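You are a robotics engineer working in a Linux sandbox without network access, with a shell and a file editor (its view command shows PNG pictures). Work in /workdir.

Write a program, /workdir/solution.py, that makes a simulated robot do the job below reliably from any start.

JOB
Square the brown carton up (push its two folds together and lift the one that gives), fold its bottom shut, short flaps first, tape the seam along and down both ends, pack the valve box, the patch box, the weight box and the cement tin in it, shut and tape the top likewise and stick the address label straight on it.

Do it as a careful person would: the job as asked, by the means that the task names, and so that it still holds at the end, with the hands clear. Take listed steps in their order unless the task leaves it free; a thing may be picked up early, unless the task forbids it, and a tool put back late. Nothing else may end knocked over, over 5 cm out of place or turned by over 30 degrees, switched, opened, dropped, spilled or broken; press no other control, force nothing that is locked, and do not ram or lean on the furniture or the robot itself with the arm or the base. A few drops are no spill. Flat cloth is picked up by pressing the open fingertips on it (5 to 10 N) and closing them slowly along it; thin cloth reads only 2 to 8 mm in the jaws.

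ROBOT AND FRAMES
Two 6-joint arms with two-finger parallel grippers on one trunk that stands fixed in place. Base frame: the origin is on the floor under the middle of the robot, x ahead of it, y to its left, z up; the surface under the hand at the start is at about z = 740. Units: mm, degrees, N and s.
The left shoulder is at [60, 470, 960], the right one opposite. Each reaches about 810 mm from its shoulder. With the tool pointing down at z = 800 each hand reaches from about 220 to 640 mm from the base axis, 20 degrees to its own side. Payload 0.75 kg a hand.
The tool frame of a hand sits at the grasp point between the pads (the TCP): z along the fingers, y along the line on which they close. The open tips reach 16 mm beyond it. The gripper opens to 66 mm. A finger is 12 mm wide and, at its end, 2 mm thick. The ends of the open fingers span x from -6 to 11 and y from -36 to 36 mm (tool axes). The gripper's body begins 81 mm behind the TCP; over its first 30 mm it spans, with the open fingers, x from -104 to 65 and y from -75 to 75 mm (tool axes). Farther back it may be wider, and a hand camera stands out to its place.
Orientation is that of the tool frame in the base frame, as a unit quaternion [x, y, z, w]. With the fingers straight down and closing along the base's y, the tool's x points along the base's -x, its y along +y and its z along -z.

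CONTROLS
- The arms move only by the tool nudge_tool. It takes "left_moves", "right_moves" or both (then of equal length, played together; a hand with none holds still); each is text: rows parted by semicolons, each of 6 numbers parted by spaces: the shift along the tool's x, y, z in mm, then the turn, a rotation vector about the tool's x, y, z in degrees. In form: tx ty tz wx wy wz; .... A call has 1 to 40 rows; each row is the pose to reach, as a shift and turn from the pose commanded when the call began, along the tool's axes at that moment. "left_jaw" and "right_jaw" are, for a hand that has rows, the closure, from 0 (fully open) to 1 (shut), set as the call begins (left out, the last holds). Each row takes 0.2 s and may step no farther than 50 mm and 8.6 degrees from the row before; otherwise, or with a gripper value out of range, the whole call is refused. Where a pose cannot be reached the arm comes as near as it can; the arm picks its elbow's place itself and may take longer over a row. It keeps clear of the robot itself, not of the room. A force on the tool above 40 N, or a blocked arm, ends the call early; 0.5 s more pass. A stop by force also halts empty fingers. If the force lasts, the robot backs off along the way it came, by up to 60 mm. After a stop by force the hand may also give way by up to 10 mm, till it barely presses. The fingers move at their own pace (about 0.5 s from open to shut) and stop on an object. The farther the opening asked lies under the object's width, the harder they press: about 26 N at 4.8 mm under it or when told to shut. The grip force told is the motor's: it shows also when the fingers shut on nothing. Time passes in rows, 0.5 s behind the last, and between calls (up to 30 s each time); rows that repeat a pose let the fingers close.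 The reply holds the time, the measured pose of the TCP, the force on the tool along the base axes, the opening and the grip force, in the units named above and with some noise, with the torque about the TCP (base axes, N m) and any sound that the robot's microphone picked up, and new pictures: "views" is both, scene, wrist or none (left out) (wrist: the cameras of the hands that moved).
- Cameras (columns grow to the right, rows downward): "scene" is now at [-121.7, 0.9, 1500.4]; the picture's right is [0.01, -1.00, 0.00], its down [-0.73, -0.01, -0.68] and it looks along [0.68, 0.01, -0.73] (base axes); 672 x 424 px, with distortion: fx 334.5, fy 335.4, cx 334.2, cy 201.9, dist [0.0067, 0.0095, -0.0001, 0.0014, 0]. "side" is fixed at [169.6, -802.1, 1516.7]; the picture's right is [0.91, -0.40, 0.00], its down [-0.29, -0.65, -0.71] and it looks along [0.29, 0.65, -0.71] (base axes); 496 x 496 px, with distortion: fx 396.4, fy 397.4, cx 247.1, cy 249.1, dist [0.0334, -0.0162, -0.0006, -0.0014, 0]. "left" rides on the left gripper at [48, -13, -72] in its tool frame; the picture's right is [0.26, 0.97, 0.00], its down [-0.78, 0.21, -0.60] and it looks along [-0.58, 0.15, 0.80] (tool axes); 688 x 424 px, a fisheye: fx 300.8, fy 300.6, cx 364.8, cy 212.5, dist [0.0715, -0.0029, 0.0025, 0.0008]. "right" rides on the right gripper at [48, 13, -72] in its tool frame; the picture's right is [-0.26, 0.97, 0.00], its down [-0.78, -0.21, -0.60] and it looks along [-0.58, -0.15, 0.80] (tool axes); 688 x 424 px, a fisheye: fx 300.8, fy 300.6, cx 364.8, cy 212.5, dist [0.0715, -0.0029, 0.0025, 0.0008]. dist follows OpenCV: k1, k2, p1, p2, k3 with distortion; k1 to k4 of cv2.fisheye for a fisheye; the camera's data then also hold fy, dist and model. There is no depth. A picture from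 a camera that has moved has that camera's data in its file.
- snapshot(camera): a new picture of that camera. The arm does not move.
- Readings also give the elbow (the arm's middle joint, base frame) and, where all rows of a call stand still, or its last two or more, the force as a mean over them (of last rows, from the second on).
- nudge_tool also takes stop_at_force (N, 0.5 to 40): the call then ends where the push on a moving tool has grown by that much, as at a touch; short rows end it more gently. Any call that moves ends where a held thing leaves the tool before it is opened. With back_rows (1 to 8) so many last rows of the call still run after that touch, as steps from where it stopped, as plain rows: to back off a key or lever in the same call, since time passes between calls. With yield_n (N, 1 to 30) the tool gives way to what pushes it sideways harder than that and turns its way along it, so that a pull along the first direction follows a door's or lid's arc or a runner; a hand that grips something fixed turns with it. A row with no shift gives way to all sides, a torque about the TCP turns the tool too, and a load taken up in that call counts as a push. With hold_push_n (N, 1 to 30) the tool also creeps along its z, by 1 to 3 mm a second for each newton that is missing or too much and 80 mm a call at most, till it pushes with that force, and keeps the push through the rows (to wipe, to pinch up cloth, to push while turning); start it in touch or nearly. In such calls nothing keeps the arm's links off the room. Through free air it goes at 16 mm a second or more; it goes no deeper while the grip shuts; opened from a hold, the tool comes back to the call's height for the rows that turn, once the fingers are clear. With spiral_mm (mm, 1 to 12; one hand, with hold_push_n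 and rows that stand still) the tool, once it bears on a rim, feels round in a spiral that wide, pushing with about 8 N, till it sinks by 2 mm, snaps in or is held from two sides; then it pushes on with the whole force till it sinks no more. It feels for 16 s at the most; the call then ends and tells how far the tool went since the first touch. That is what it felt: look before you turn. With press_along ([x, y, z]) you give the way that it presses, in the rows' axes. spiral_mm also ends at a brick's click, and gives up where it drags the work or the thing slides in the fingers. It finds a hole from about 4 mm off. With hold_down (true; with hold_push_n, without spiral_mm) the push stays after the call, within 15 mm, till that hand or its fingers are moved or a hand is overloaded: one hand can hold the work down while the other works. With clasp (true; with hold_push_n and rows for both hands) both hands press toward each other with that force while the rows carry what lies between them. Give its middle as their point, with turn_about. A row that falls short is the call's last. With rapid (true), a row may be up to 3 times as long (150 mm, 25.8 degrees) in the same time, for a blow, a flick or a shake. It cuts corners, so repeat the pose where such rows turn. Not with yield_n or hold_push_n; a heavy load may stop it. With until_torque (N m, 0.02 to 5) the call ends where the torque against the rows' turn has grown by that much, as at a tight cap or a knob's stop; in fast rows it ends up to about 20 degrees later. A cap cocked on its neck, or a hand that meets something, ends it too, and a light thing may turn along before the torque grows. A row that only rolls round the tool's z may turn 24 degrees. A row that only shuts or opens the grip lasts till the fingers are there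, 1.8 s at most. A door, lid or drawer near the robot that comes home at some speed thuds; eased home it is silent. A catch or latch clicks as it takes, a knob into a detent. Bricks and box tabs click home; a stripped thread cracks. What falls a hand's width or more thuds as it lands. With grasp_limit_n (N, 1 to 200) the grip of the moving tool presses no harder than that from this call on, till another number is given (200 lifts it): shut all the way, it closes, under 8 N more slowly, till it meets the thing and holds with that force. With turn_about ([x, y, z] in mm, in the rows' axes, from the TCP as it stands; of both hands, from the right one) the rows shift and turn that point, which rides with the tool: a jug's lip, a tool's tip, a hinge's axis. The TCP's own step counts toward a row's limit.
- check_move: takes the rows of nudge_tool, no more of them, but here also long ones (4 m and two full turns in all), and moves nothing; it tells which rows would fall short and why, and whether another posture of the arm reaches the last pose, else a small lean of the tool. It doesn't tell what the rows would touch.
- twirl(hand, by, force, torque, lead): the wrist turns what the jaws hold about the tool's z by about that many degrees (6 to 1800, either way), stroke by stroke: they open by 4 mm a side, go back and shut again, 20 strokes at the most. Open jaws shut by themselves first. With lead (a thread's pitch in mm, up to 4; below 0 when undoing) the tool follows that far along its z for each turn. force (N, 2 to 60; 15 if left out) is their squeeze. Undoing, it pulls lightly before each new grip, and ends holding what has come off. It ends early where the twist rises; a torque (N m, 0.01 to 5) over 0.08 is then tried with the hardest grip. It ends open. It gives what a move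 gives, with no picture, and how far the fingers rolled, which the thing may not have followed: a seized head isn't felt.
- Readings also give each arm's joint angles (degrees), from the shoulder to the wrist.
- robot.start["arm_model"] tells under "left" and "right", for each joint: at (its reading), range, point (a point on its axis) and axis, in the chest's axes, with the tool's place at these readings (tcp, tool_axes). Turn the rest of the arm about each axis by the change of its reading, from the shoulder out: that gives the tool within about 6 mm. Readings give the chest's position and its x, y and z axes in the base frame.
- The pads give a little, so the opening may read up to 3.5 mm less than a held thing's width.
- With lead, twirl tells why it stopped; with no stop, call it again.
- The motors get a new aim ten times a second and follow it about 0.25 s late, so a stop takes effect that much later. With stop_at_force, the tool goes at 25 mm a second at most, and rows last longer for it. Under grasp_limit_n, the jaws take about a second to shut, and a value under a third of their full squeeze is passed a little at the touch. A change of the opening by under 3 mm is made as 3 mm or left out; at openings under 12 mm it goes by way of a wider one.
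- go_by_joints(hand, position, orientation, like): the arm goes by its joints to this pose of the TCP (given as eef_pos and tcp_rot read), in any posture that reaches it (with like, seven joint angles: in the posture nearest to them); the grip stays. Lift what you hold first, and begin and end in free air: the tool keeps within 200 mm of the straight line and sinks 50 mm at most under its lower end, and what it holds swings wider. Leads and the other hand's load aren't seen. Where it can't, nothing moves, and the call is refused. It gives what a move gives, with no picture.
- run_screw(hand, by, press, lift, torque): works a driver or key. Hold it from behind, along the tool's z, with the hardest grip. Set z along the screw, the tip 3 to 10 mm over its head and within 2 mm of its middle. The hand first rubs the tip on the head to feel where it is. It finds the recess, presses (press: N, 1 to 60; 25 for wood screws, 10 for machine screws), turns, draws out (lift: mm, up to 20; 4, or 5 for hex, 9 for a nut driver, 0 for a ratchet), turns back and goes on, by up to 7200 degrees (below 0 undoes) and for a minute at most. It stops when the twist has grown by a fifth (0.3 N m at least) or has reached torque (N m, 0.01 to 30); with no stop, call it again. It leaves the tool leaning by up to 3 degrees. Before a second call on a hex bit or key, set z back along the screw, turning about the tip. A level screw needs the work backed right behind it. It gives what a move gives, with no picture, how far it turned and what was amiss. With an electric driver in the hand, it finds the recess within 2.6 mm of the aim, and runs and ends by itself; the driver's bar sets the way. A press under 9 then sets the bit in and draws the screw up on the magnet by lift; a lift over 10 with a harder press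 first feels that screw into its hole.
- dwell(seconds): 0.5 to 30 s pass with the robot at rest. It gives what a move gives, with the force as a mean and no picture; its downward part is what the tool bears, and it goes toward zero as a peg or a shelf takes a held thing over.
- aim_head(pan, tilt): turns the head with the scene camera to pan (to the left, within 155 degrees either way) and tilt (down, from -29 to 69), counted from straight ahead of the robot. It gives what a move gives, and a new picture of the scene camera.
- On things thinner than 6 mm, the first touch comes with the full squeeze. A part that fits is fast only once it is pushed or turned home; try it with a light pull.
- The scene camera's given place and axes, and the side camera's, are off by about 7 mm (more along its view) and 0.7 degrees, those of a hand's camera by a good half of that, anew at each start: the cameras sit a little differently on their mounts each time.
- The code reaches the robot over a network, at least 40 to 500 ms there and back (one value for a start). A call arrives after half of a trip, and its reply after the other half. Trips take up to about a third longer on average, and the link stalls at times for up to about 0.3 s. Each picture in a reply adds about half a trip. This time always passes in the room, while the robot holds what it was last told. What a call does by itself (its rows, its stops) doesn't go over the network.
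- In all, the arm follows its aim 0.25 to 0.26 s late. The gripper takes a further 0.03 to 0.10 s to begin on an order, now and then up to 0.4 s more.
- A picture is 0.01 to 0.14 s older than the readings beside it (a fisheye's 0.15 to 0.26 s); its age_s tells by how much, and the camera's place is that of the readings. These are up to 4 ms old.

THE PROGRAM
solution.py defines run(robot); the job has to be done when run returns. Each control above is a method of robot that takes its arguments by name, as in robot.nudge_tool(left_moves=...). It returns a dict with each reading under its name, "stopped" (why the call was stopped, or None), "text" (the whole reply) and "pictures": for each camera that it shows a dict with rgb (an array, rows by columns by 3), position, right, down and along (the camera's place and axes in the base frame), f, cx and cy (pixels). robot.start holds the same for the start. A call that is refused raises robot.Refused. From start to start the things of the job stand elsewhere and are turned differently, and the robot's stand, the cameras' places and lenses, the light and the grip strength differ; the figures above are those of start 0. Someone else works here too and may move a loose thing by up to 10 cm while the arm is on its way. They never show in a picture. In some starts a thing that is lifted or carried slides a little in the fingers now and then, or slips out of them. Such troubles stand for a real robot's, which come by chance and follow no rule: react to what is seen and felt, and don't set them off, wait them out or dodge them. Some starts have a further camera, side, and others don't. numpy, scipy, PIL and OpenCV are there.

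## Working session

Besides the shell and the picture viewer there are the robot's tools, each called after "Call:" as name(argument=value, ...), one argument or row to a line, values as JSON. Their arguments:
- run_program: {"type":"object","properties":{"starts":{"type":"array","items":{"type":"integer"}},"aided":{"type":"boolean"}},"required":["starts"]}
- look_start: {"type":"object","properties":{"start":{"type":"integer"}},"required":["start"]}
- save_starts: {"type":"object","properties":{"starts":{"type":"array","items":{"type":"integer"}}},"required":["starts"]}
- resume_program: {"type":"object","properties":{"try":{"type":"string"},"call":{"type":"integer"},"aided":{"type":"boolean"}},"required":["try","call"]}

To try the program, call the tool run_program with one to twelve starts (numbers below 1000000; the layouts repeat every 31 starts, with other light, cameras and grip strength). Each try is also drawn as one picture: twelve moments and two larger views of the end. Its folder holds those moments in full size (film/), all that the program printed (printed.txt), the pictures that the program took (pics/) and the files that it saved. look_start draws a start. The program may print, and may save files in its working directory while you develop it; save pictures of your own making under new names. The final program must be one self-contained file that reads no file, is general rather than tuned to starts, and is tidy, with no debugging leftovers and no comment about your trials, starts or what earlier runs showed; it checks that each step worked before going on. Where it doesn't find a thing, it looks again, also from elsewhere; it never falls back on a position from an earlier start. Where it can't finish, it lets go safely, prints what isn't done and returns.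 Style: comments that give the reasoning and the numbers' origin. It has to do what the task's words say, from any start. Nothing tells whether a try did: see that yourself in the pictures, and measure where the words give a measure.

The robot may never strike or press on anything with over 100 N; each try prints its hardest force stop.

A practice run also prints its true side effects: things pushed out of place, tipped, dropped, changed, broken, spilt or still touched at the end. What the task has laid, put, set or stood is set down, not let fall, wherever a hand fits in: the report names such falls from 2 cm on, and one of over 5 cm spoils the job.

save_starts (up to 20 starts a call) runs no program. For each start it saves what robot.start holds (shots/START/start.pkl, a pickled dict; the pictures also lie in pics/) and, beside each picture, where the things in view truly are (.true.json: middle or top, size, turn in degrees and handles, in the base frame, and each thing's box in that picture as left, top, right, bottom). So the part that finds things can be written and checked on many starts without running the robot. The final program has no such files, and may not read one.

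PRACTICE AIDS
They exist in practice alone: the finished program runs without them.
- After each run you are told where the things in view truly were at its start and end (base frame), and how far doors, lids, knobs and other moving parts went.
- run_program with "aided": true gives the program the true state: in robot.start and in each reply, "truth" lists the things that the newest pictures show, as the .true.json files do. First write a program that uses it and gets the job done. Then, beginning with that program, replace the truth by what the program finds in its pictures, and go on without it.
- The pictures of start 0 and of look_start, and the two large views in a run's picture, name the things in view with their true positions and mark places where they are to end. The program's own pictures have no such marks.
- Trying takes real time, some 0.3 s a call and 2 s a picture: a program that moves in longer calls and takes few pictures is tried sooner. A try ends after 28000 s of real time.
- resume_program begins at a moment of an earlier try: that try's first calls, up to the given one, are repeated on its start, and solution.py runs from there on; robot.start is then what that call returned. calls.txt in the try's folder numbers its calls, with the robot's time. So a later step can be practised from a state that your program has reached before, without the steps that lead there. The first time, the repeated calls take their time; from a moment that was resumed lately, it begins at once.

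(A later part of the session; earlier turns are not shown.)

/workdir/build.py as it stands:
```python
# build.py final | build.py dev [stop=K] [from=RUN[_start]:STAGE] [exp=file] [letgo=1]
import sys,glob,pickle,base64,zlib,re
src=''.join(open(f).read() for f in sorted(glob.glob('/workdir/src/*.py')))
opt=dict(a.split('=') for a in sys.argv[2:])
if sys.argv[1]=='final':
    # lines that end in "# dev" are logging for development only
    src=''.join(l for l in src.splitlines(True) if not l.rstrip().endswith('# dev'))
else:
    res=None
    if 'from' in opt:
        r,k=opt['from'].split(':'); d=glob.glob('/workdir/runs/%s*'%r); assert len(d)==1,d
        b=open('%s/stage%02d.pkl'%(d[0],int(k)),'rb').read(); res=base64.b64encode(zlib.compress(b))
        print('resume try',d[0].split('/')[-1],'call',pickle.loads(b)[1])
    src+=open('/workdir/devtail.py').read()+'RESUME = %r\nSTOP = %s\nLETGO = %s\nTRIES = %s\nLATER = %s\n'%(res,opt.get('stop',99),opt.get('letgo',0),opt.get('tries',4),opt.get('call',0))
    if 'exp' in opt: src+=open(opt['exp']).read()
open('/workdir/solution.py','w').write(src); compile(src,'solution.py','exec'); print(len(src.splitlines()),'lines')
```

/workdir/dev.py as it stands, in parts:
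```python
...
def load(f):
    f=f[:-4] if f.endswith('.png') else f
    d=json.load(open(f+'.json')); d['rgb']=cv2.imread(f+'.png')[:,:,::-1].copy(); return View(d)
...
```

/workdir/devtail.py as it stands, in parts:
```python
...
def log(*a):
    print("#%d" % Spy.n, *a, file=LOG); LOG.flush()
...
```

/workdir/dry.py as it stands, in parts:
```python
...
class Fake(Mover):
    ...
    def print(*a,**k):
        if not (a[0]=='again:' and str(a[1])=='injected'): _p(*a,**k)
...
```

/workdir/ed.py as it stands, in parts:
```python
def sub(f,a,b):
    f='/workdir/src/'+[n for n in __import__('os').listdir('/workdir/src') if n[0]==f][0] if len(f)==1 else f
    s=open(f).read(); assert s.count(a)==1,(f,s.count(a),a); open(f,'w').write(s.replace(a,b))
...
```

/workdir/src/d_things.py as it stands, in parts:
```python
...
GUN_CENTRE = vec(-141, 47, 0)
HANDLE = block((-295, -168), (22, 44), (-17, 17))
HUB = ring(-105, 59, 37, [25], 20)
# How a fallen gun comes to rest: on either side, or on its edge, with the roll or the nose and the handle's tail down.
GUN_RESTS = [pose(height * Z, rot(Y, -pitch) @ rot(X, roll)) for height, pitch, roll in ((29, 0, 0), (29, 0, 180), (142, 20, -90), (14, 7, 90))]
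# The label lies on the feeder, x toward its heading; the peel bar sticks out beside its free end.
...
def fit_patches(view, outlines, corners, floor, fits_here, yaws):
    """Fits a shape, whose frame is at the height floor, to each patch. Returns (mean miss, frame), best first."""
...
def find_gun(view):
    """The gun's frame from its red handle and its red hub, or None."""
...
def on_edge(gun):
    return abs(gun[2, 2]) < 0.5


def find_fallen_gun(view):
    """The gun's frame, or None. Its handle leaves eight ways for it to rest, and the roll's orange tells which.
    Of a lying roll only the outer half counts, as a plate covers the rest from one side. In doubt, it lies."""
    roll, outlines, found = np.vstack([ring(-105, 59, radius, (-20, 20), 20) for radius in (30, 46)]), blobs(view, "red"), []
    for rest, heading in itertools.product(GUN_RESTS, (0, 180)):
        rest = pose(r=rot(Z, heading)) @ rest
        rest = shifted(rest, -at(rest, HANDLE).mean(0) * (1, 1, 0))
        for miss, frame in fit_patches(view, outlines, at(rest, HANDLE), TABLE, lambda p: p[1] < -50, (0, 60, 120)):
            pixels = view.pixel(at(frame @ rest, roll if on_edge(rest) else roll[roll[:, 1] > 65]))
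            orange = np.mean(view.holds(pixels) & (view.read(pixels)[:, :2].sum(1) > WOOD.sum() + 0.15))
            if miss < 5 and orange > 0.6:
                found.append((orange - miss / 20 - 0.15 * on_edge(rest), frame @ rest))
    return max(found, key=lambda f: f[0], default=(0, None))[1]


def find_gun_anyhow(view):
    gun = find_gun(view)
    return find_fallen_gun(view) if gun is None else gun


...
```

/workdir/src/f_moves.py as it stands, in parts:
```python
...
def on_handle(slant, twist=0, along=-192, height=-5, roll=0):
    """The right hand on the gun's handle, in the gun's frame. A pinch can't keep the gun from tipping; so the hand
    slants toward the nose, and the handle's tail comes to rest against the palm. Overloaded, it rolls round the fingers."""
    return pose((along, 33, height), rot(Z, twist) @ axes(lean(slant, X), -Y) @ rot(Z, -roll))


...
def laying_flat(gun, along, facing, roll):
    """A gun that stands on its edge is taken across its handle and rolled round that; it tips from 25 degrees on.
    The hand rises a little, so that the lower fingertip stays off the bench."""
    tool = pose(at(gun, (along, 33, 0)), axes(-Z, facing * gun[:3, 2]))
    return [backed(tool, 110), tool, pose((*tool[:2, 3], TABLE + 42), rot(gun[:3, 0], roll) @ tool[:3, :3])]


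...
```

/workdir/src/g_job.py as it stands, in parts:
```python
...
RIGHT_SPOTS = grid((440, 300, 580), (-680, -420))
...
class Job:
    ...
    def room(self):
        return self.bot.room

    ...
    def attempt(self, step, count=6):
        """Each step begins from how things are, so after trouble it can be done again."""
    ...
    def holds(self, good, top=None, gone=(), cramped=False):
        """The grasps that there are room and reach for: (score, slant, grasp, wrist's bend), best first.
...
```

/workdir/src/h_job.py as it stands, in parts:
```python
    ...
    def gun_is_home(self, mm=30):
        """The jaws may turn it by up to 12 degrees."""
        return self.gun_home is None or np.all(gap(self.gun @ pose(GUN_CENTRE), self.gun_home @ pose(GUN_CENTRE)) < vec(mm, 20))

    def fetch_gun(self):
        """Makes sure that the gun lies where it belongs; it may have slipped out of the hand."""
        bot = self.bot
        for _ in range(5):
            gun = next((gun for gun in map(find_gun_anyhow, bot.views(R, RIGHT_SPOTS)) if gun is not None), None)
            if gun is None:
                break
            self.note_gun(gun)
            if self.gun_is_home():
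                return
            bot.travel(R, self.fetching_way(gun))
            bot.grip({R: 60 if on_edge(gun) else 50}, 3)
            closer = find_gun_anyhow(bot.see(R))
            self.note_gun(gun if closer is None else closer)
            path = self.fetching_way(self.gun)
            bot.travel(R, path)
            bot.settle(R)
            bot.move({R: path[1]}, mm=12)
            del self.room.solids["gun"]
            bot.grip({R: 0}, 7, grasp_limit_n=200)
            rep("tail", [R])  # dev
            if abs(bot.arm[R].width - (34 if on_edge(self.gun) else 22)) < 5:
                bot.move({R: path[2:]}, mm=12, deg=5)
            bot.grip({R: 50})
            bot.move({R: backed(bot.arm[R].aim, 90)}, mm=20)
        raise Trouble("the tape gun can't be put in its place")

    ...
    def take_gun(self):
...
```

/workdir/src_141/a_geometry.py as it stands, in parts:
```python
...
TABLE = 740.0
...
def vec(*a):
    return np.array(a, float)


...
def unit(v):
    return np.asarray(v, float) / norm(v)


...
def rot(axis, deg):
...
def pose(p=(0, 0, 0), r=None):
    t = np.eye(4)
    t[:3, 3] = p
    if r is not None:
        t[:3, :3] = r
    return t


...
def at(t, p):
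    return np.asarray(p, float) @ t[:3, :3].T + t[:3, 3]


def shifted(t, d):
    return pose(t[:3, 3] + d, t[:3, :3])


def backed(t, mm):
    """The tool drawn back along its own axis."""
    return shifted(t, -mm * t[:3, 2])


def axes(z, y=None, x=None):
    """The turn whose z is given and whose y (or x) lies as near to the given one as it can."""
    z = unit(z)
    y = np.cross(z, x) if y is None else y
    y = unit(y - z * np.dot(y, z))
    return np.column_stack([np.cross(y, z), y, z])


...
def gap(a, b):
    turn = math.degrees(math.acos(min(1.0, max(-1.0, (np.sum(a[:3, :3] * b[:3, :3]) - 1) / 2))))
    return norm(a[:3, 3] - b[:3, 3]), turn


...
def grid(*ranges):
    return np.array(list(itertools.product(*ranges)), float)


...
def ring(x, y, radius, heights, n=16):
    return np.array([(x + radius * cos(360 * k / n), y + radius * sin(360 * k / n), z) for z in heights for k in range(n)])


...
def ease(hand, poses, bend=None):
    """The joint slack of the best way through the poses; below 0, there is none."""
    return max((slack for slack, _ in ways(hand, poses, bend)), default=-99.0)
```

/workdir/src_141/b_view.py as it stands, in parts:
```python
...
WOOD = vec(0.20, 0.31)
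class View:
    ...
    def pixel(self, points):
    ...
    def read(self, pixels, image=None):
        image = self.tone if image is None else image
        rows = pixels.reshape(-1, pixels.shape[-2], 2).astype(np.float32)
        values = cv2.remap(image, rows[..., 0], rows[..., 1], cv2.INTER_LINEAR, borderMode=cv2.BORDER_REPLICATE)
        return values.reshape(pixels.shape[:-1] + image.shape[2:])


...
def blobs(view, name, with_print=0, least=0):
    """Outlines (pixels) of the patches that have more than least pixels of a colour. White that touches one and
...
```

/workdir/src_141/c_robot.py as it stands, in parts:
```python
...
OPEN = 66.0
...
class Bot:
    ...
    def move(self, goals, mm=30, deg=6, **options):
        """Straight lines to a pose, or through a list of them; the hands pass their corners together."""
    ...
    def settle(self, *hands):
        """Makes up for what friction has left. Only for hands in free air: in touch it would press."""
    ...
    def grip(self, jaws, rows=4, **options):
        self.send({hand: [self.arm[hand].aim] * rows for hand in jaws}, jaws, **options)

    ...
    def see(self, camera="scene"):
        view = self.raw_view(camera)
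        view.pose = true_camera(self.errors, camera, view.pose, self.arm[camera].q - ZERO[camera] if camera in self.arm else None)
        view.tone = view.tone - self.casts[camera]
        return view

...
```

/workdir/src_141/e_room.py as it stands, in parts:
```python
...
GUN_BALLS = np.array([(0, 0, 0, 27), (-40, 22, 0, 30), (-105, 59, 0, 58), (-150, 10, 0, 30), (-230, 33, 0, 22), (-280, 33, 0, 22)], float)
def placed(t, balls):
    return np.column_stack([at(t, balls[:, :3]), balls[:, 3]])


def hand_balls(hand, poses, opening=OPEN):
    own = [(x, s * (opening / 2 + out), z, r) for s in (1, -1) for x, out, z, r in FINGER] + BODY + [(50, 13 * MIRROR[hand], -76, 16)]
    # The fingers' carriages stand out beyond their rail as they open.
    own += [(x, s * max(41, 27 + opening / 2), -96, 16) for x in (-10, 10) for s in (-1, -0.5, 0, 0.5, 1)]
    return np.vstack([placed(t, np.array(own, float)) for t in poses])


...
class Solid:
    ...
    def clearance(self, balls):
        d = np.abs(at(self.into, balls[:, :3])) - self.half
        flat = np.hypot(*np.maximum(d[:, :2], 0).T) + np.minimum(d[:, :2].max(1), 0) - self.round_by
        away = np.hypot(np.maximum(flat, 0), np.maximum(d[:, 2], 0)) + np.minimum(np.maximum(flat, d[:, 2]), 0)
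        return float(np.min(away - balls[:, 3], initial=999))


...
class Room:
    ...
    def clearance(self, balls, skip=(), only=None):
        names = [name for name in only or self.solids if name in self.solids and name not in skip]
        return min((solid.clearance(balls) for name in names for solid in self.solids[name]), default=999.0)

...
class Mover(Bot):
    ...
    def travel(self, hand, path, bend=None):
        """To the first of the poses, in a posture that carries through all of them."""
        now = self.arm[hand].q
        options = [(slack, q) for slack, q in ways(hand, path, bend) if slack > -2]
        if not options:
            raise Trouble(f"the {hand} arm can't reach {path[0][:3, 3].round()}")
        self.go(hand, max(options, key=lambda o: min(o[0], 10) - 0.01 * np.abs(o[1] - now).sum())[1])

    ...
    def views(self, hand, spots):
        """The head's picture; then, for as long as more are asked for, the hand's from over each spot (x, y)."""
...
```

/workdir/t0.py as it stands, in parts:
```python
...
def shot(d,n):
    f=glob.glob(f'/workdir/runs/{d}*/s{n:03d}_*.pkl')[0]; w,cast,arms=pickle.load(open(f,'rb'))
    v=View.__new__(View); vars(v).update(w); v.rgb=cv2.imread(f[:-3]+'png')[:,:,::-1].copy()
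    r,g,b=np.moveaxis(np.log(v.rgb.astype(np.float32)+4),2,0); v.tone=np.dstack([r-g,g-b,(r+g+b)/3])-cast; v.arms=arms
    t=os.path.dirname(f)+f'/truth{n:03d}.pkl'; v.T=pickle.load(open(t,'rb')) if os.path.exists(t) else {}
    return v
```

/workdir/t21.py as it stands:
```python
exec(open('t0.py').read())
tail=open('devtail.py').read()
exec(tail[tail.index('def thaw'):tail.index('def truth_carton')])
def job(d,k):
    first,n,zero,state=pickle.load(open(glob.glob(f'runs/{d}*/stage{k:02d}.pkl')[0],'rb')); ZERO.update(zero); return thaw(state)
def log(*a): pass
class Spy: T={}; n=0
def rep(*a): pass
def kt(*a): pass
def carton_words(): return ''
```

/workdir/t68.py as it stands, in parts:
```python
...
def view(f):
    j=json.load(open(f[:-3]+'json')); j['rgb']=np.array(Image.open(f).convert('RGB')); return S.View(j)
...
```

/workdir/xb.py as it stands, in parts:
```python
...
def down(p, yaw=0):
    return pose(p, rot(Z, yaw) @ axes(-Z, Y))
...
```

View /workdir/v/a.png

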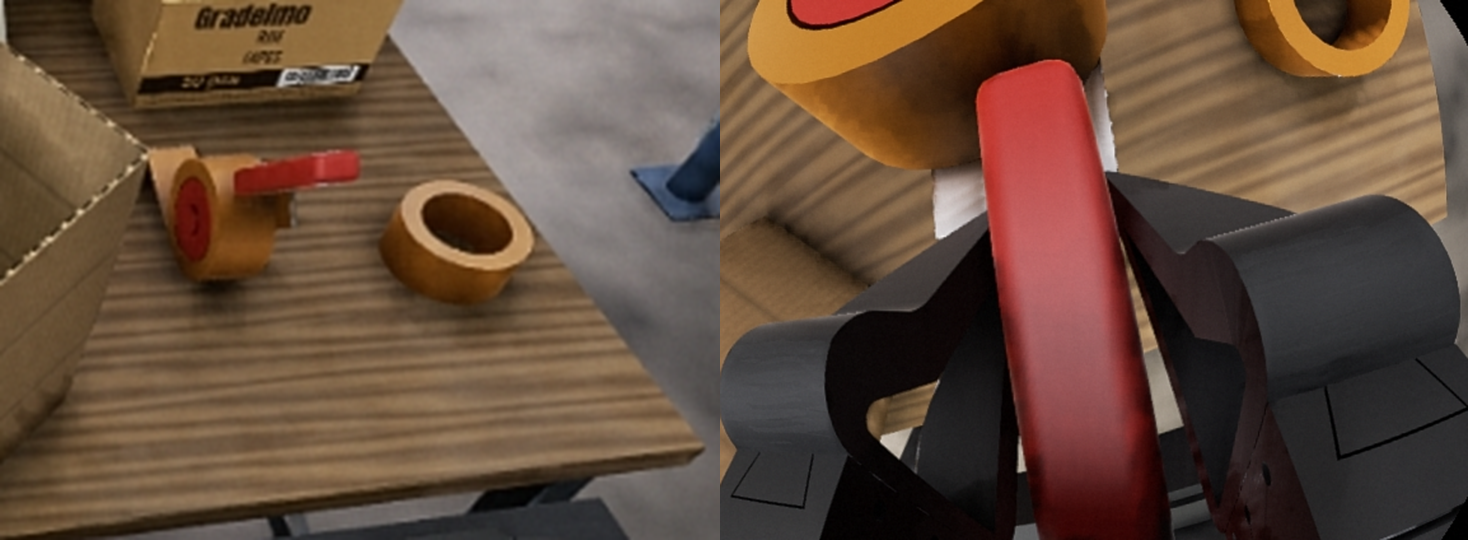

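```bash
cd /workdir; cat ed.py; python3 - <<'E'
from ed import *
sub('d','''# How a fallen gun comes to rest: on either side, or on its edge, with the roll or the nose and the handle's tail down.
GUN_RESTS = [pose(height * Z, rot(Y, -pitch) @ rot(X, roll)) for height, pitch, roll in ((29, 0, 0), (29, 0, 180), (142, 20, -90), (14, 7, 90))]''',
'''# How a fallen gun comes to rest: on either side, or on its edge, on any two of its roll, its nose and its handle's tail.
GUN_RESTS = [pose(height * Z, rot(Y, -pitch) @ rot(X, roll))
             for height, pitch, roll in ((29, 0, 0), (29, 0, 180), (142, 20, -90), (14, -48, -90), (14, 7, 90))]''')
sub('d','leaves eight ways','leaves ten ways')
sub('f','''    """A gun that stands on its edge is taken across its handle and rolled round that; it tips from 25 degrees on.
    The hand rises a little, so that the lower fingertip stays off the bench."""
    tool = pose(at(gun, (along, 33, 0)), axes(-Z, facing * gun[:3, 2]))
    return [backed(tool, 110), tool, pose((*tool[:2, 3], TABLE + 42), rot(gun[:3, 0], roll) @ tool[:3, :3])]''',
'''    """A gun that stands on its edge is taken across its handle. A raised handle is brought down, turning in the pinch as
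    the roll rolls back. Then the hand rolls it over, 42 mm up to keep the lower fingertip off the bench; it tips from 25 degrees on."""
    tool, heading = pose(at(gun, (along, 33, 0)), axes(-Z, facing * gun[:3, 2])), unit(gun[:3, 0] * (1, 1, 0))
    drop = tool[2, 3] - TABLE - 42
    low = shifted(tool, -drop * Z - 0.7 * max(drop, 0) * heading)
    return [backed(tool, 110), tool, low, pose(low[:3, 3], rot(heading, roll) @ low[:3, :3])]''')
E
grep -n "^def unit" src/*.py; python3 build.py dev tries=6 >/dev/null; cat > t74.py <<'E'
exec(open('t21.py').read())
def scores(view):
    roll, outlines, found = np.vstack([ring(-105, 59, radius, (-20, 20), 20) for radius in (30, 46)]), blobs(view, "red"), []
    for (k,rest), heading in itertools.product(enumerate(GUN_RESTS), (0, 180)):
        rest = pose(r=rot(Z, heading)) @ rest
        rest = shifted(rest, -at(rest, HANDLE).mean(0) * (1, 1, 0))
        for miss, frame in fit_patches(view, outlines, at(rest, HANDLE), TABLE, lambda p: p[1] < -50, (0, 60, 120)):
            pixels = view.pixel(at(frame @ rest, roll if on_edge(rest) else roll[roll[:, 1] > 65]))
            orange = np.mean(view.holds(pixels) & (view.read(pixels)[:, :2].sum(1) > WOOD.sum() + 0.15))
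            if miss < 8 and orange > 0.4:
                g=frame@rest
                found.append((round(orange - miss / 20 - 0.15 * on_edge(rest),2), k, round(miss,1), round(orange,2), at(g,GUN_CENTRE).round().tolist(), round(math.degrees(math.atan2(g[1,0],g[0,0])))))
    return sorted(found,reverse=True)
if __name__=='__main__':
  for d,ns in (('147_start118',(177,188,180,199)),('147_start123',(191,204,215,196)),('143_start118',range(290,330))):
    for n in ns:
        if not glob.glob(f'runs/{d}/s{n:03d}_*.pkl'): continue
        v=shot(d+'/../'+d,n); t=v.T.get('red tape gun')
        print(d,n,'wrist' if v.fisheye else 'head', t and (np.round(t['centre']),t['yaw']), 'first', find_gun(v) is not None)
        for s in scores(v)[:4]: print('    ',*s)
E
python3 t74.py
```

```text
def sub(f,a,b):
    f='/workdir/src/'+[n for n in __import__('os').listdir('/workdir/src') if n[0]==f][0] if len(f)==1 else f
    s=open(f).read(); assert s.count(a)==1,(f,s.count(a),a); open(f,'w').write(s.replace(a,b))
def cut(f,a,b,new):
    f='/workdir/src/'+[n for n in __import__('os').listdir('/workdir/src') if n[0]==f][0] if len(f)==1 else f
    s=open(f).read(); assert s.count(a)==1,(f,s.count(a),a); i=s.index(a); j=s.index(b,i+1) if b else len(s); open(f,'w').write(s[:i]+new+s[j:])
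src/a_geometry.py:39:def unit(v):
147_start118 177 head None first False
     0.74 3 1.5 0.96 [489.0, -488.0, 827.0] -13
     0.74 3 1.5 0.96 [489.0, -488.0, 827.0] -13
     0.59 0 7.6 0.97 [531.0, -505.0, 769.0] 105
     0.57 2 4.1 0.92 [536.0, -504.0, 790.0] 111
147_start118 188 head (array([ 484., -474.,  827.]), -2.0) first False
     0.78 3 1.5 1.0 [490.0, -485.0, 827.0] -11
     0.78 3 1.5 1.0 [490.0, -485.0, 827.0] -11
     0.62 0 7.1 0.97 [533.0, -502.0, 769.0] 103
     0.52 2 4.6 0.9 [538.0, -502.0, 790.0] 110
147_start118 180 wrist (array([ 484., -474.,  827.]), -2.0) first False
147_start118 199 head (array([ 484., -474.,  827.]), -2.0) first False
     0.77 3 1.6 1.0 [489.0, -485.0, 827.0] -11
     0.77 3 1.6 1.0 [489.0, -485.0, 827.0] -11
     0.61 0 7.2 0.97 [532.0, -503.0, 769.0] 104
     0.54 2 4.5 0.91 [536.0, -502.0, 790.0] 111
147_start123 191 head None first False
     0.68 2 1.5 0.9 [542.0, -603.0, 790.0] 120
     0.68 2 1.5 0.9 [542.0, -603.0, 790.0] 120
     0.64 3 2.2 0.9 [497.0, -577.0, 827.0] -30
     0.64 3 2.2 0.9 [497.0, -577.0, 827.0] -30
147_start123 204 head (array([ 495., -558.,  827.]), -21.0) first False
     0.67 2 1.8 0.91 [546.0, -605.0, 790.0] 119
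     0.67 2 1.8 0.91 [546.0, -605.0, 790.0] 119
     0.59 3 3.1 0.9 [500.0, -577.0, 827.0] -30
     0.59 3 3.1 0.9 [500.0, -577.0, 827.0] -30
147_start123 215 head (array([ 495., -558.,  827.]), -21.0) first False
     0.67 2 1.7 0.9 [546.0, -603.0, 790.0] 118
     0.64 2 1.7 0.88 [546.0, -604.0, 790.0] 119
     0.61 3 2.8 0.9 [499.0, -577.0, 827.0] -29
     0.61 3 2.8 0.9 [499.0, -577.0, 827.0] -30
147_start123 196 wrist (array([ 495., -558.,  827.]), -21.0) first False
143_start118 297 head (array([ 371., -476.,  787.]), -1.0) first False
     0.63 2 1.6 0.86 [372.0, -488.0, 790.0] -8
     0.63 2 1.6 0.86 [372.0, -488.0, 790.0] -8
     0.31 4 4.5 0.69 [375.0, -499.0, 783.0] -12
     0.31 4 4.5 0.69 [375.0, -499.0, 783.0] -12
143_start118 301 wrist (array([ 371., -476.,  787.]), -1.0) first False
143_start118 304 wrist (array([ 371., -476.,  787.]), -1.0) first False
143_start118 307 wrist (array([ 371., -476.,  787.]), -1.0) first False
     0.23 3 3.7 0.56 [320.0, -507.0, 827.0] 65
     0.2 2 2.2 0.46 [375.0, -469.0, 790.0] 3
     0.2 2 2.2 0.46 [375.0, -469.0, 790.0] 3
143_start118 310 wrist (array([ 371., -476.,  787.]), -1.0) first False
     0.29 2 1.3 0.5 [379.0, -486.0, 790.0] -5
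     0.29 2 1.3 0.5 [379.0, -486.0, 790.0] -5
     0.22 4 1.8 0.46 [379.0, -491.0, 783.0] -7
     0.22 4 1.8 0.46 [379.0, -491.0, 783.0] -7
143_start118 313 wrist (array([ 371., -476.,  787.]), -1.0) first False
143_start118 316 wrist (array([ 371., -476.,  787.]), -1.0) first False
     0.31 2 5.1 0.71 [371.0, -493.0, 790.0] -7
     0.31 2 5.1 0.71 [371.0, -493.0, 790.0] -7
     0.25 3 4.6 0.62 [358.0, -484.0, 827.0] -158
     0.04 3 4.5 0.41 [352.0, -466.0, 827.0] -170
143_start118 321 head (array([ 371., -476.,  787.]), -1.0) first False
     0.61 2 1.8 0.85 [372.0, -488.0, 790.0] -8
     0.61 2 1.8 0.85 [372.0, -489.0, 790.0] -8
     0.3 4 4.7 0.69 [375.0, -499.0, 783.0] -12
     0.3 4 4.7 0.69 [375.0, -499.0, 783.0] -12
143_start118 324 wrist (array([ 371., -476.,  787.]), -1.0) first False
143_start118 327 wrist (array([ 371., -476.,  787.]), -1.0) first False
```

```bash
cd /workdir; python3 - <<'E'
from ed import *
sub('d','''def find_fallen_gun(view):
    """The gun's frame, or None. Its handle leaves ten ways for it to rest, and the roll's orange tells which.
    Of a lying roll only the outer half counts, as a plate covers the rest from one side. In doubt, it lies."""''',
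'''def find_fallen_gun(view, misread):
    """The gun's frame, or None. Its handle leaves ten ways for it to rest, and the roll's orange tells which.
    Of a lying roll only the outer half counts, as a plate covers the rest from one side. In doubt, it lies.
    From one eye, two ways of standing on edge may look alike; misread lists frames at which the jaws found nothing."""''')
sub('d','''            if miss < 5 and orange > 0.6:''','''            if miss < 5 and orange > 0.6 and all(gap(frame @ rest, wrong)[1] > 25 for wrong in misread):''')
sub('d','''def find_gun_anyhow(view):
    gun = find_gun(view)
    return find_fallen_gun(view) if gun is None else gun''','''def find_gun_anyhow(view, misread=()):
    gun = find_gun(view)
    return find_fallen_gun(view, misread) if gun is None else gun''')
sub('h','''        bot = self.bot
        for _ in range(5):
            gun = next((gun for gun in map(find_gun_anyhow, bot.views(R, RIGHT_SPOTS)) if gun is not None), None)
            if gun is None:''','''        bot, misread = self.bot, []
        for _ in range(5):
            guns = (find_gun_anyhow(view, misread) for view in bot.views(R, RIGHT_SPOTS))
            gun = next((gun for gun in guns if gun is not None), None)
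            if gun is None:''')
sub('h','''            bot.grip({R: 60 if on_edge(gun) else 50}, 3)
            closer = find_gun_anyhow(bot.see(R))''','''            bot.grip({R: OPEN if on_edge(gun) else 50}, 3)
            closer = find_gun_anyhow(bot.see(R), misread)''')
sub('h','''                bot.move({R: path[2:]}, mm=12, deg=5)
            bot.grip({R: 50})''','''                bot.move({R: path[2:]}, mm=12, deg=5)
            elif on_edge(self.gun):
                misread.append(self.gun)
            bot.grip({R: OPEN if on_edge(self.gun) else 50})''')
E
grep -n "find_fallen_gun\|find_gun_anyhow" src/*.py; grep -n "def gap" -A5 src/a_geometry.py; grep -n "def note_gun" -A8 src/*.py; grep -n "def hand_balls" -A14 src/*.py
cat > exp46.py <<'E'
def edge_spots(job, down, hold, yaws):
    out = []
    for x, y, yaw in grid((400, 450, 500, 540), (-430, -480, -530, -570), yaws):
        r = rot(Z, yaw) @ rot(Y, 10 if down else 24) @ rot(X, -87 if down else 87)
        gun = pose(vec(x, y, TABLE + 58) - r @ (-105, 59, 0), r) if down else pose(vec(x, y, TABLE + 18) + 105 * r[:, 0] * (1, 1, 0), r)
        tool = gun @ on_handle(*hold)
        path = [shifted(tool, 80 * Z), tool, backed(tool, 50), shifted(backed(tool, 50), 80 * Z)]
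        m = min(job.room.clearance(hand_balls(R, path), skip=("gun",)), job.room.clearance(placed(gun, GUN_BALLS), skip=("gun",)) + 10)
        if m > 5: out.append((min(m, ease(R, path)), x, y, yaw, path))
    return sorted(out, key=lambda o: -o[0])
def experiment(job):
    global laying_flat
    bot = job.bot; real = laying_flat; fetch = job.fetching_way
    for down, half, yaws in ((True, False, range(-40, 21, 20)), (True, True, range(-40, 21, 20)), (False, False, range(-60, 21, 20))):
        job.take_gun()
        spots = edge_spots(job, down, job.hold, yaws)
        log("STAGING", down, half, [np.round(s[:4]) for s in spots[:2]])
        if spots and spots[0][0] > 1:
            path = spots[0][4]
            bot.travel(R, path); bot.settle(R); bot.move({R: path[1]}, mm=8)
            bot.arm[R].load = None; bot.grip({R: OPEN}); bot.move({R: path[2:]}, mm=12)
        laying_flat = (lambda gun, *a: real(gun, *a)[:3] if gun[2, 0] < -0.5 else real(gun, *a)) if half else real
        job.attempt(job.put_gun_back, 2); log("HOME AGAIN", job.gun_is_home())
E
python3 build.py dev stop=5 exp=exp46.py tries=6
```

```text
src/d_things.py:147:def find_fallen_gun(view, misread):
src/d_things.py:163:def find_gun_anyhow(view, misread=()):
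src/d_things.py:165:    return find_fallen_gun(view, misread) if gun is None else gun
src/h_job.py:34:            guns = (find_gun_anyhow(view, misread) for view in bot.views(R, RIGHT_SPOTS))
src/h_job.py:43:            closer = find_gun_anyhow(bot.see(R), misread)
122:def gap(a, b):
123-    turn = math.degrees(math.acos(min(1.0, max(-1.0, (np.sum(a[:3, :3] * b[:3, :3]) - 1) / 2))))
124-    return norm(a[:3, 3] - b[:3, 3]), turn
125-
126-
127-def between(a, b, mm=30, deg=6):
src/g_job.py:101:    def note_gun(self, frame):
src/g_job.py-102-        self.gun = frame
src/g_job.py-103-        self.room.solids["gun"] = gun_solids(frame)
src/g_job.py-104-        log("gun", frame[:3, 3], round(yaw_of(frame)), frame[2, 2])  # dev
src/g_job.py-105-
src/g_job.py-106-    def see_flat(self, view, guess, reach, turn):
src/g_job.py-107-        x, support = locate(view, flat_model, [guess], reach, turn, (8, 8, 3))
src/g_job.py-108-        log("flat", x, "%.2f" % support, carton_words())  # dev
src/g_job.py-109-        if support < 0.4:
src/e_room.py:17:def hand_balls(hand, poses, opening=OPEN):
src/e_room.py-18-    own = [(x, s * (opening / 2 + out), z, r) for s in (1, -1) for x, out, z, r in FINGER] + BODY + [(50, 13 * MIRROR[hand], -76, 16)]
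src/e_room.py-19-    # The fingers' carriages stand out beyond their rail as they open.
src/e_room.py-20-    own += [(x, s * max(41, 27 + opening / 2), -96, 16) for x in (-10, 10) for s in (-1, -0.5, 0, 0.5, 1)]
src/e_room.py-21-    return np.vstack([placed(t, np.array(own, float)) for t in poses])
src/e_room.py-22-
src/e_room.py-23-
src/e_room.py-24-def arm_balls(arm, q):
src/e_room.py-25-    elbow, wrist, tool = links(arm.hand, q)
src/e_room.py-26-    forearm = [(*(elbow + s * (wrist - elbow)), 42) for s in np.linspace(0, 0.85, 6)] + [(*wrist_motor(arm.hand, q), 32)]
src/e_room.py-27-    return np.vstack([forearm, hand_balls(arm.hand, [tool], arm.jaw)] + ([] if arm.load is None else [placed(tool, arm.load)]))
src/e_room.py-28-
src/e_room.py-29-
src/e_room.py-30-def points_as_balls(points, radius=0.0):
src/e_room.py-31-    return np.column_stack([points, np.full(len(points), radius)])
2908 lines
```

Call:
run_program(
  starts=[118,123],
  aided=true,
)

```text
start 118: the program ran to its end; ended at 475 s after 242 calls; force stops 1, the hardest at 64 N; side effects: depot gun is still touched; picture: runs/148_start118/film.png
truly, at the start (base frame, mm): brown carton middle [419.0, -111.0, 742.0], turned -82.0 degrees; valve box middle [364.0, 70.0, 761.0], turned 11.0 degrees; brown carton inside top [375.0, -117.0, 828.0], turned -82.0 degrees; patch box middle [320.0, 213.0, 756.0], turned -4.0 degrees; weight box middle [319.0, 361.0, 757.0], turned -83.0 degrees; cement tin middle [432.0, 289.0, 766.0], turned 92.0 degrees; address label middle [520.0, 164.0, 815.0], turned -83.0 degrees; brown carton left bottom flap middle [325.0, -88.0, 749.0], turned to 0.0 degrees (shut 90.0, open 0.0); brown carton front bottom flap middle [326.0,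 -124.0, 742.0], turned to 0.0 degrees (shut 90.0, open 0.0); brown carton left wall middle [414.0, -76.0, 749.0], turned to 2.0 degrees (shut 90.0, open 0.0); brown carton back bottom flap middle [349.0, -292.0, 752.0], turned to 0.0 degrees (shut 90.0, open 0.0); brown carton back wall middle [442.0, -279.0, 752.0], turned to 178.0 degrees (shut 90.0, open 0.0); brown carton left top flap middle [503.0, -64.0, 749.0], turned to 0.0 degrees (shut 90.0, open 0.0); brown carton front top flap middle [512.0, -98.0, 742.0], turned to 0.0 degrees (shut 90.0, open 0.0); brown carton right bottom flap middle [358.0, -326.0, 745.0], turned to -0.0 degrees (shut 90.0, open 0.0); brown carton right wall middle [447.0, -314.0, 745.0], turned to 2.0 degrees (shut 90.0, open 0.0)
truly, at the end (base frame, mm): brown carton middle [307.0, -240.0, 876.0], turned -50.0 degrees; valve box middle [550.0, 295.0, 761.0], turned 45.0 degrees; brown carton inside top [374.0, -185.0, 921.0], turned -50.0 degrees; patch box middle [321.0, 254.0, 756.0], turned 0.0 degrees; weight box middle [319.0, 361.0, 757.0], turned -83.0 degrees; cement tin middle [432.0, 289.0, 766.0], turned 92.0 degrees; address label middle [520.0, 164.0, 815.0], turned -83.0 degrees; red tape gun middle [309.0, -379.0, 768.0], turned -66.0 degrees; brown carton front top flap middle [308.0, -240.0, 783.0], turned to 0.9 degrees (shut 90.0, open 0.0); brown carton right top flap middle [454.0, -282.0, 787.0], turned to -1.4 degrees (shut 90.0, open 0.0); brown carton right wall middle [454.0, -281.0, 876.0], turned to 87.8 degrees (shut 90.0, open 0.0); brown carton front bottom flap middle [307.0, -240.0, 970.0], turned to 0.1 degrees (shut 90.0, open 0.0); brown carton right bottom flap middle [453.0, -281.0, 966.0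], turned to 0.0 degrees (shut 90.0, open 0.0); brown carton back top flap middle [444.0, -135.0, 783.0], turned to 0.5 degrees (shut 90.0, open 0.0); brown carton left top flap middle [298.0, -93.0, 787.0], turned to -0.1 degrees (shut 90.0, open 0.0); brown carton back wall middle [445.0, -134.0, 876.0], turned to 92.2 degrees (shut 90.0, open 0.0)
truly, parts that move: brown carton left bottom flap turns from 90 (shut) to 0 (open) degrees: 0 at the start, 0 to 0.3 on the way, 0.3 at the end; brown carton front bottom flap turns from 90 (shut) to 0 (open) degrees: 0 at the start, 0 to 0.1 on the way, 0.1 at the end; brown carton left wall turns from 90 (shut) to 0 (open) degrees: 2 at the start, 2 to 133.5 on the way, 88.1 at the end; brown carton back bottom flap turns from 90 (shut) to 0 (open) degrees: 0 at the start, -1.1 to 1.5 on the way, 1.2 at the end; brown carton back wall turns from 90 (shut) to 0 (open) degrees: 178 at the start, 46.5 to 178 on the way, 92.2 at the end; brown carton left top flap turns from 90 (shut) to 0 (open) degrees: 0 at the start, -0.1 to 0 on the way, -0.1 at the end; brown carton front top flap turns from 90 (shut) to 0 (open) degrees: 0 at the start, 0 to 1.1 on the way, 0.9 at the end; brown carton right bottom flap turns from 90 (shut) to 0 (open) degrees: -0 at the start, -0 to -0 on the way, 0 at the end
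reached step 5
again: a move was stopped in row 24 (right hand): the held thing left the tool; the commanded pose is now the measured one [('put_gun_back', 2383), ('fetch_gun', 2308), ('move', 776)]
Trying again, as a move was stopped in row 24 (right hand): the held thing left the tool; the commanded pose is now the measured one.
again: a move was stopped in row 8 (right hand): the force on the tool passed its limit at 64 N (the readings are from after the stop); the commanded pose is now the measured one [('put_gun_back', 2383), ('fetch_gun', 2303), ('move', 776)]

start 123: the program ran to its end; ended at 636 s after 314 calls; force stops 0; side effects: none; picture: runs/148_start123/film.png
truly, at the start (base frame, mm): brown carton middle [422.0, -121.0, 742.0], turned -88.0 degrees; valve box middle [309.0, 78.0, 761.0], turned -156.0 degrees; brown carton inside top [377.0, -123.0, 828.0], turned -88.0 degrees; patch box middle [336.0, 202.0, 756.0], turned 124.0 degrees; weight box middle [451.0, 237.0, 757.0], turned 159.0 degrees; cement tin middle [414.0, 82.0, 766.0], turned 55.0 degrees; address label middle [551.0, 187.0, 815.0], turned -96.0 degrees; label feeder middle [577.0, 184.0, 777.0], turned -96.0 degrees; spare tape roll middle [470.0, 350.0, 764.0], turned -90.0 degrees; brown carton left wall middle [420.0, -86.0, 749.0], turned to 2.0 degrees (shut 90.0, open 0.0); brown carton left bottom flap middle [330.0, -90.0, 749.0], turned to 0.0 degrees (shut 90.0, open 0.0); brown carton left top flap middle [510.0, -82.0, 749.0], turned to 0.0 degrees (shut 90.0, open 0.0); brown carton front bottom flap middle [328.0, -125.0, 742.0], turned to 0.0 degrees (shut 90.0, open 0.0); brown carton front top flap middle [516.0, -117.0, 742.0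], turned to 0.0 degrees (shut 90.0, open 0.0); brown carton back bottom flap middle [335.0, -295.0, 752.0], turned to 0.0 degrees (shut 90.0, open 0.0); brown carton right bottom flap middle [341.0, -330.0, 745.0], turned to -0.0 degrees (shut 90.0, open 0.0)
truly, at the end (base frame, mm): brown carton middle [258.0, -228.0, 876.0], turned -64.0 degrees; valve box middle [303.0, 340.0, 761.0], turned -135.0 degrees; brown carton inside top [336.0, -191.0, 921.0], turned -64.0 degrees; patch box middle [337.0, 240.0, 756.0], turned 141.0 degrees; weight box middle [451.0, 237.0, 757.0], turned 159.0 degrees; cement tin middle [498.0, 89.0, 766.0], turned 55.0 degrees; address label middle [551.0, 187.0, 815.0], turned -96.0 degrees; spare tape roll middle [470.0, -740.0, 764.0], turned -90.0 degrees; sealed stock box middle [790.0, -650.0, 805.0], turned -93.0 degrees; brown carton right bottom flap middle [392.0, -308.0, 966.0], turned to -0.0 degrees (shut 90.0, open 0.0); brown carton right wall middle [392.0, -308.0, 876.0], turned to 84.6 degrees (shut 90.0, open 0.0)
truly, parts that move: brown carton left wall turns from 90 (shut) to 0 (open) degrees: 2 at the start, 2 to 132.4 on the way, 83.1 at the end; brown carton left bottom flap turns from 90 (shut) to 0 (open) degrees: 0 at the start, 0 to 0 on the way, -0 at the end; brown carton left top flap turns from 90 (shut) to 0 (open) degrees: 0 at the start, 0 to 0 on the way, -0 at the end; brown carton front bottom flap turns from 90 (shut) to 0 (open) degrees: 0 at the start, 0 to 0.2 on the way, 0.2 at the end; brown carton front top flap turns from 90 (shut) to 0 (open) degrees: 0 at the start, 0 to 1.6 on the way, 1.6 at the end; brown carton back bottom flap turns from 90 (shut) to 0 (open) degrees: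 0 at the start, -1.2 to 1 on the way, 1 at the end; brown carton right bottom flap turns from 90 (shut) to 0 (open) degrees: -0 at the start, -0 to -0 on the way, -0 at the end; brown carton right wall turns from 90 (shut) to 0 (open) degrees: 2 at the start, 2 to 132.4 on the way, 84.6 at the end
reached step 5
again: the right arm can't reach [ 642. -302.  874.] [('put_gun_back', 2383), ('fetch_gun', 2296), ('travel', 1267)]
Trying again, as the right arm can't reach [ 642. -302.  874.].
again: the right arm can't reach [ 644. -302.  874.] [('put_gun_back', 2383), ('fetch_gun', 2296), ('travel', 1267)]
```

```bash
cd /workdir; for s in 118 123; do echo == $s; sed -n '/STAGING/,$p' runs/148_start$s/log.txt | cut -c1-200; done; cat > t73.py <<'E'
exec(open('t21.py').read())
import sys
for d in sys.argv[1:]:
    seen=None
    for f in sorted(glob.glob(f'runs/{d}/truth*.pkl')):
        t=pickle.load(open(f,'rb')).get('red tape gun')
        if t and int(f[-7:-4])>160:
            s=f"{np.round(t['centre'])} yaw {t['yaw']} tilt {t['tilt']} handle {np.round(t['handles'][0])}"
            if s!=seen: print(d,f[-7:-4],s)
            seen=s
E
python3 t73.py 148_start118 148_start123
```

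```text
== 118
#190 STAGING True False [array([  26.,  450., -530.,  -20.]), array([  24.,  500., -530.,    0.])]
#197 gun [ 421.4 -451.2  882. ] 120 5.753957801139251e-17
#200 gun [ 421.4 -451.2  882. ] 120 5.753957801139251e-17
#204 tail r at [ 511.4 -608.   780.5] err [-0.7  0.3 -0.3] [ 0.1 -0.2  0.3] F [ 2.2 -1.1  3.9] w 0.0
#208 gun [ 557.1 -595.6  754. ] -30 4.0972432764445166e-17
#211 gun [ 557.1 -595.6  754. ] -30 4.0972432764445166e-17
#215 tail r at [ 404.6 -510.9  898.3] err [-0.9 -2.9 -0.8] [-0.   0.1  0.4] F [ 5.7 -0.2 13.2] w 35.6
#220 gun [ 456.  -657.8  769. ] -48 1.0
#223 gun [ 454.8 -660.   769. ] -48 1.0
#227 tail r at [ 301.9 -435.7  763.7] err [ 3.   1.5 -0.3] [ 0.5 -0.2 -0.6] F [-4.1 -0.1  3.2] w 20.9
#228 nudge_tool stopped in row 24 (right hand): the held thing left the tool; the commanded pose is now th  [-0.2, -0.3, 0.2] [0.5, -0.4, -0.2]
#228 PRINT again: a move was stopped in row 24 (right hand): the held thing left the tool; the commanded pose is now the measured one [('put_gun_back', 2383), ('fetch_gun', 2308), ('move', 776)]
#228 PRINT Trying again, as a move was stopped in row 24 (right hand): the held thing left the tool; the commanded pose is now the measured one.
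#228 seam hold [512.9 470.8 537.5]
#236 gun [ 410.1 -491.8  769. ] -65 -1.0
#239 gun [ 410.1 -491.8  769. ] -65 -1.0
#242 nudge_tool stopped in row 8 (right hand): the force on the tool passed its limit at 64 N (the reading  [-2.2, 1.2, -1.7] [0.4, 1.4, 1.1]
#242 PRINT again: a move was stopped in row 8 (right hand): the force on the tool passed its limit at 64 N (the readings are from after the stop); the commanded pose is now the measured one [('put_gun
#242 FAILED experiment Trouble('a move was stopped in row 8 (right hand): the force on the tool passed its limit at 64 N (the readings are from after the stop); the commanded pose is now the measured 
== 123
#173 STAGING True False [array([  27.,  500., -570.,  -20.]), array([  27.,  500., -480.,    0.])]
#174 flip right [ 10.  -15.   95.    0.  -25.  144.8] True
#182 gun [ 491.6 -574.5  882. ] -24 5.753957801139251e-17
#183 flip right [ 10.  -15.   95.   90.   25.   60.7] False
#187 gun [ 491.6 -574.5  882. ] -24 5.753957801139251e-17
#191 tail r at [ 307.1 -491.5  772.5] err [-2.2  0.2 -1.5] [ 0.1  0.3 -0.3] F [0.2 0.6 5.8] w 34.3
#196 gun [ 480.2 -669.3  769. ] -25 1.0
#199 gun [ 479.8 -667.9  769. ] -25 1.0
#203 tail r at [ 264.7 -527.9  762.9] err [-1.7  2.  -1.1] [0.3 0.2 0.2] F [-0.4 -0.4  7. ] w 21.8
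#210 gun [ 635.7 -494.   769. ] 20 1.0
#210 HOME AGAIN True
#213 gun [ 636.2 -495.5  769. ] 20 1.0
#222 held [  49.7   -0.6 -193.6   -9.7   -0.4] 0.86 w 21.8 roller [ -33.5 -398.1 -112.2]
#222 STAGING True True [array([  27.,  500., -570.,  -20.]), array([  27.,  500., -480.,    0.])]
#223 flip right [ 10.  -15.   95.    0.  -25.  144.3] True
#231 gun [ 500.3 -577.3  882. ] -25 5.753957801139251e-17
#232 flip right [ 10.  -15.   95.   90.   25.   60.9] False
#236 gun [ 500.3 -577.3  882. ] -25 5.753957801139251e-17
#240 tail r at [ 316.6 -492.8  772.8] err [-2.5 -0.6 -1.3] [-0.   0.3 -0.3] F [-0.1 -0.7  4.5] w 34.6
#245 gun [ 490.5 -665.5  769. ] -29 1.0
#248 gun [ 490.5 -665.5  769. ] -29 1.0
#252 tail r at [ 301.1 -521.9  764.1] err [-1.7  0.   0.1] [ 0.1 -0.2 -0.8] F [ 2.1 -0.5  9.5] w 21.6
#260 gun [ 632.6 -492.9  769. ] 21 1.0
#260 HOME AGAIN True
#263 gun [ 634.  -495.1  769. ] 20 1.0
#272 held [  49.3   -0.6 -195.1  -10.3   -0.3] 0.86 w 21.8 roller [ -36.9 -400.2 -112.7]
#272 STAGING False False [array([  34.,  500., -480.,    0.]), array([  33.,  400., -480.,   20.])]
#278 nudge_tool  heard: thud, thud
#294 gun [ 600.6 -119.6  769. ] 113 1.0
#294 PRINT again: the right arm can't reach [ 642. -302.  874.] [('put_gun_back', 2383), ('fetch_gun', 2296), ('travel', 1267)]
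#294 PRINT Trying again, as the right arm can't reach [ 642. -302.  874.].
#294 seam hold [328.2 291.8 480.6]
#314 gun [ 606.4 -118.9  769. ] 112 1.0
#314 PRINT again: the right arm can't reach [ 644. -302.  874.] [('put_gun_back', 2383), ('fetch_gun', 2296), ('travel', 1267)]
#314 FAILED experiment Trouble("the right arm can't reach [ 644. -302.  874.]") [('experiment', 2908), ('attempt', 1679), ('put_gun_back', 2383), ('fetch_gun', 2296), ('travel', 1267)]
148_start118 181 [ 494. -492.  769.] yaw -13.0 tilt 0 handle [ 399. -488.  769.]
148_start118 190 [ 488. -492.  906.] yaw -12.0 tilt 39 handle [ 413. -493.  964.]
148_start118 200 [ 445. -516.  827.] yaw -20.0 tilt 90 handle [ 399. -499.  908.]
148_start118 208 [ 445. -515.  827.] yaw -18.0 tilt 90 handle [ 398. -500.  908.]
148_start118 223 [ 386. -519.  781.] yaw -51.0 tilt 24 handle [ 314. -457.  774.]
148_start118 239 [ 306. -384.  767.] yaw -65.0 tilt 176 handle [ 282. -292.  761.]
148_start123 161 [ 479. -500.  769.] yaw 18.0 tilt 0 handle [ 396. -545.  769.]
148_start123 173 [ 474. -500.  905.] yaw 20.0 tilt 38 handle [ 411. -542.  963.]
148_start123 187 [ 386. -514.  789.] yaw -21.0 tilt 90 handle [ 299. -480.  772.]
148_start123 199 [ 375. -563.  769.] yaw -26.0 tilt 0 handle [ 283. -538.  769.]
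148_start123 213 [ 487. -496.  769.] yaw 19.0 tilt 0 handle [ 405. -543.  769.]
148_start123 222 [ 482. -496.  904.] yaw 21.0 tilt 39 handle [ 420. -538.  963.]
148_start123 236 [ 394. -513.  789.] yaw -22.0 tilt 90 handle [ 307. -478.  772.]
148_start123 248 [ 393. -552.  769.] yaw -30.0 tilt 0 handle [ 304. -520.  769.]
148_start123 263 [ 485. -497.  769.] yaw 19.0 tilt 0 handle [ 402. -544.  769.]
148_start123 272 [ 480. -499.  903.] yaw 21.0 tilt 39 handle [ 418. -541.  962.]
```

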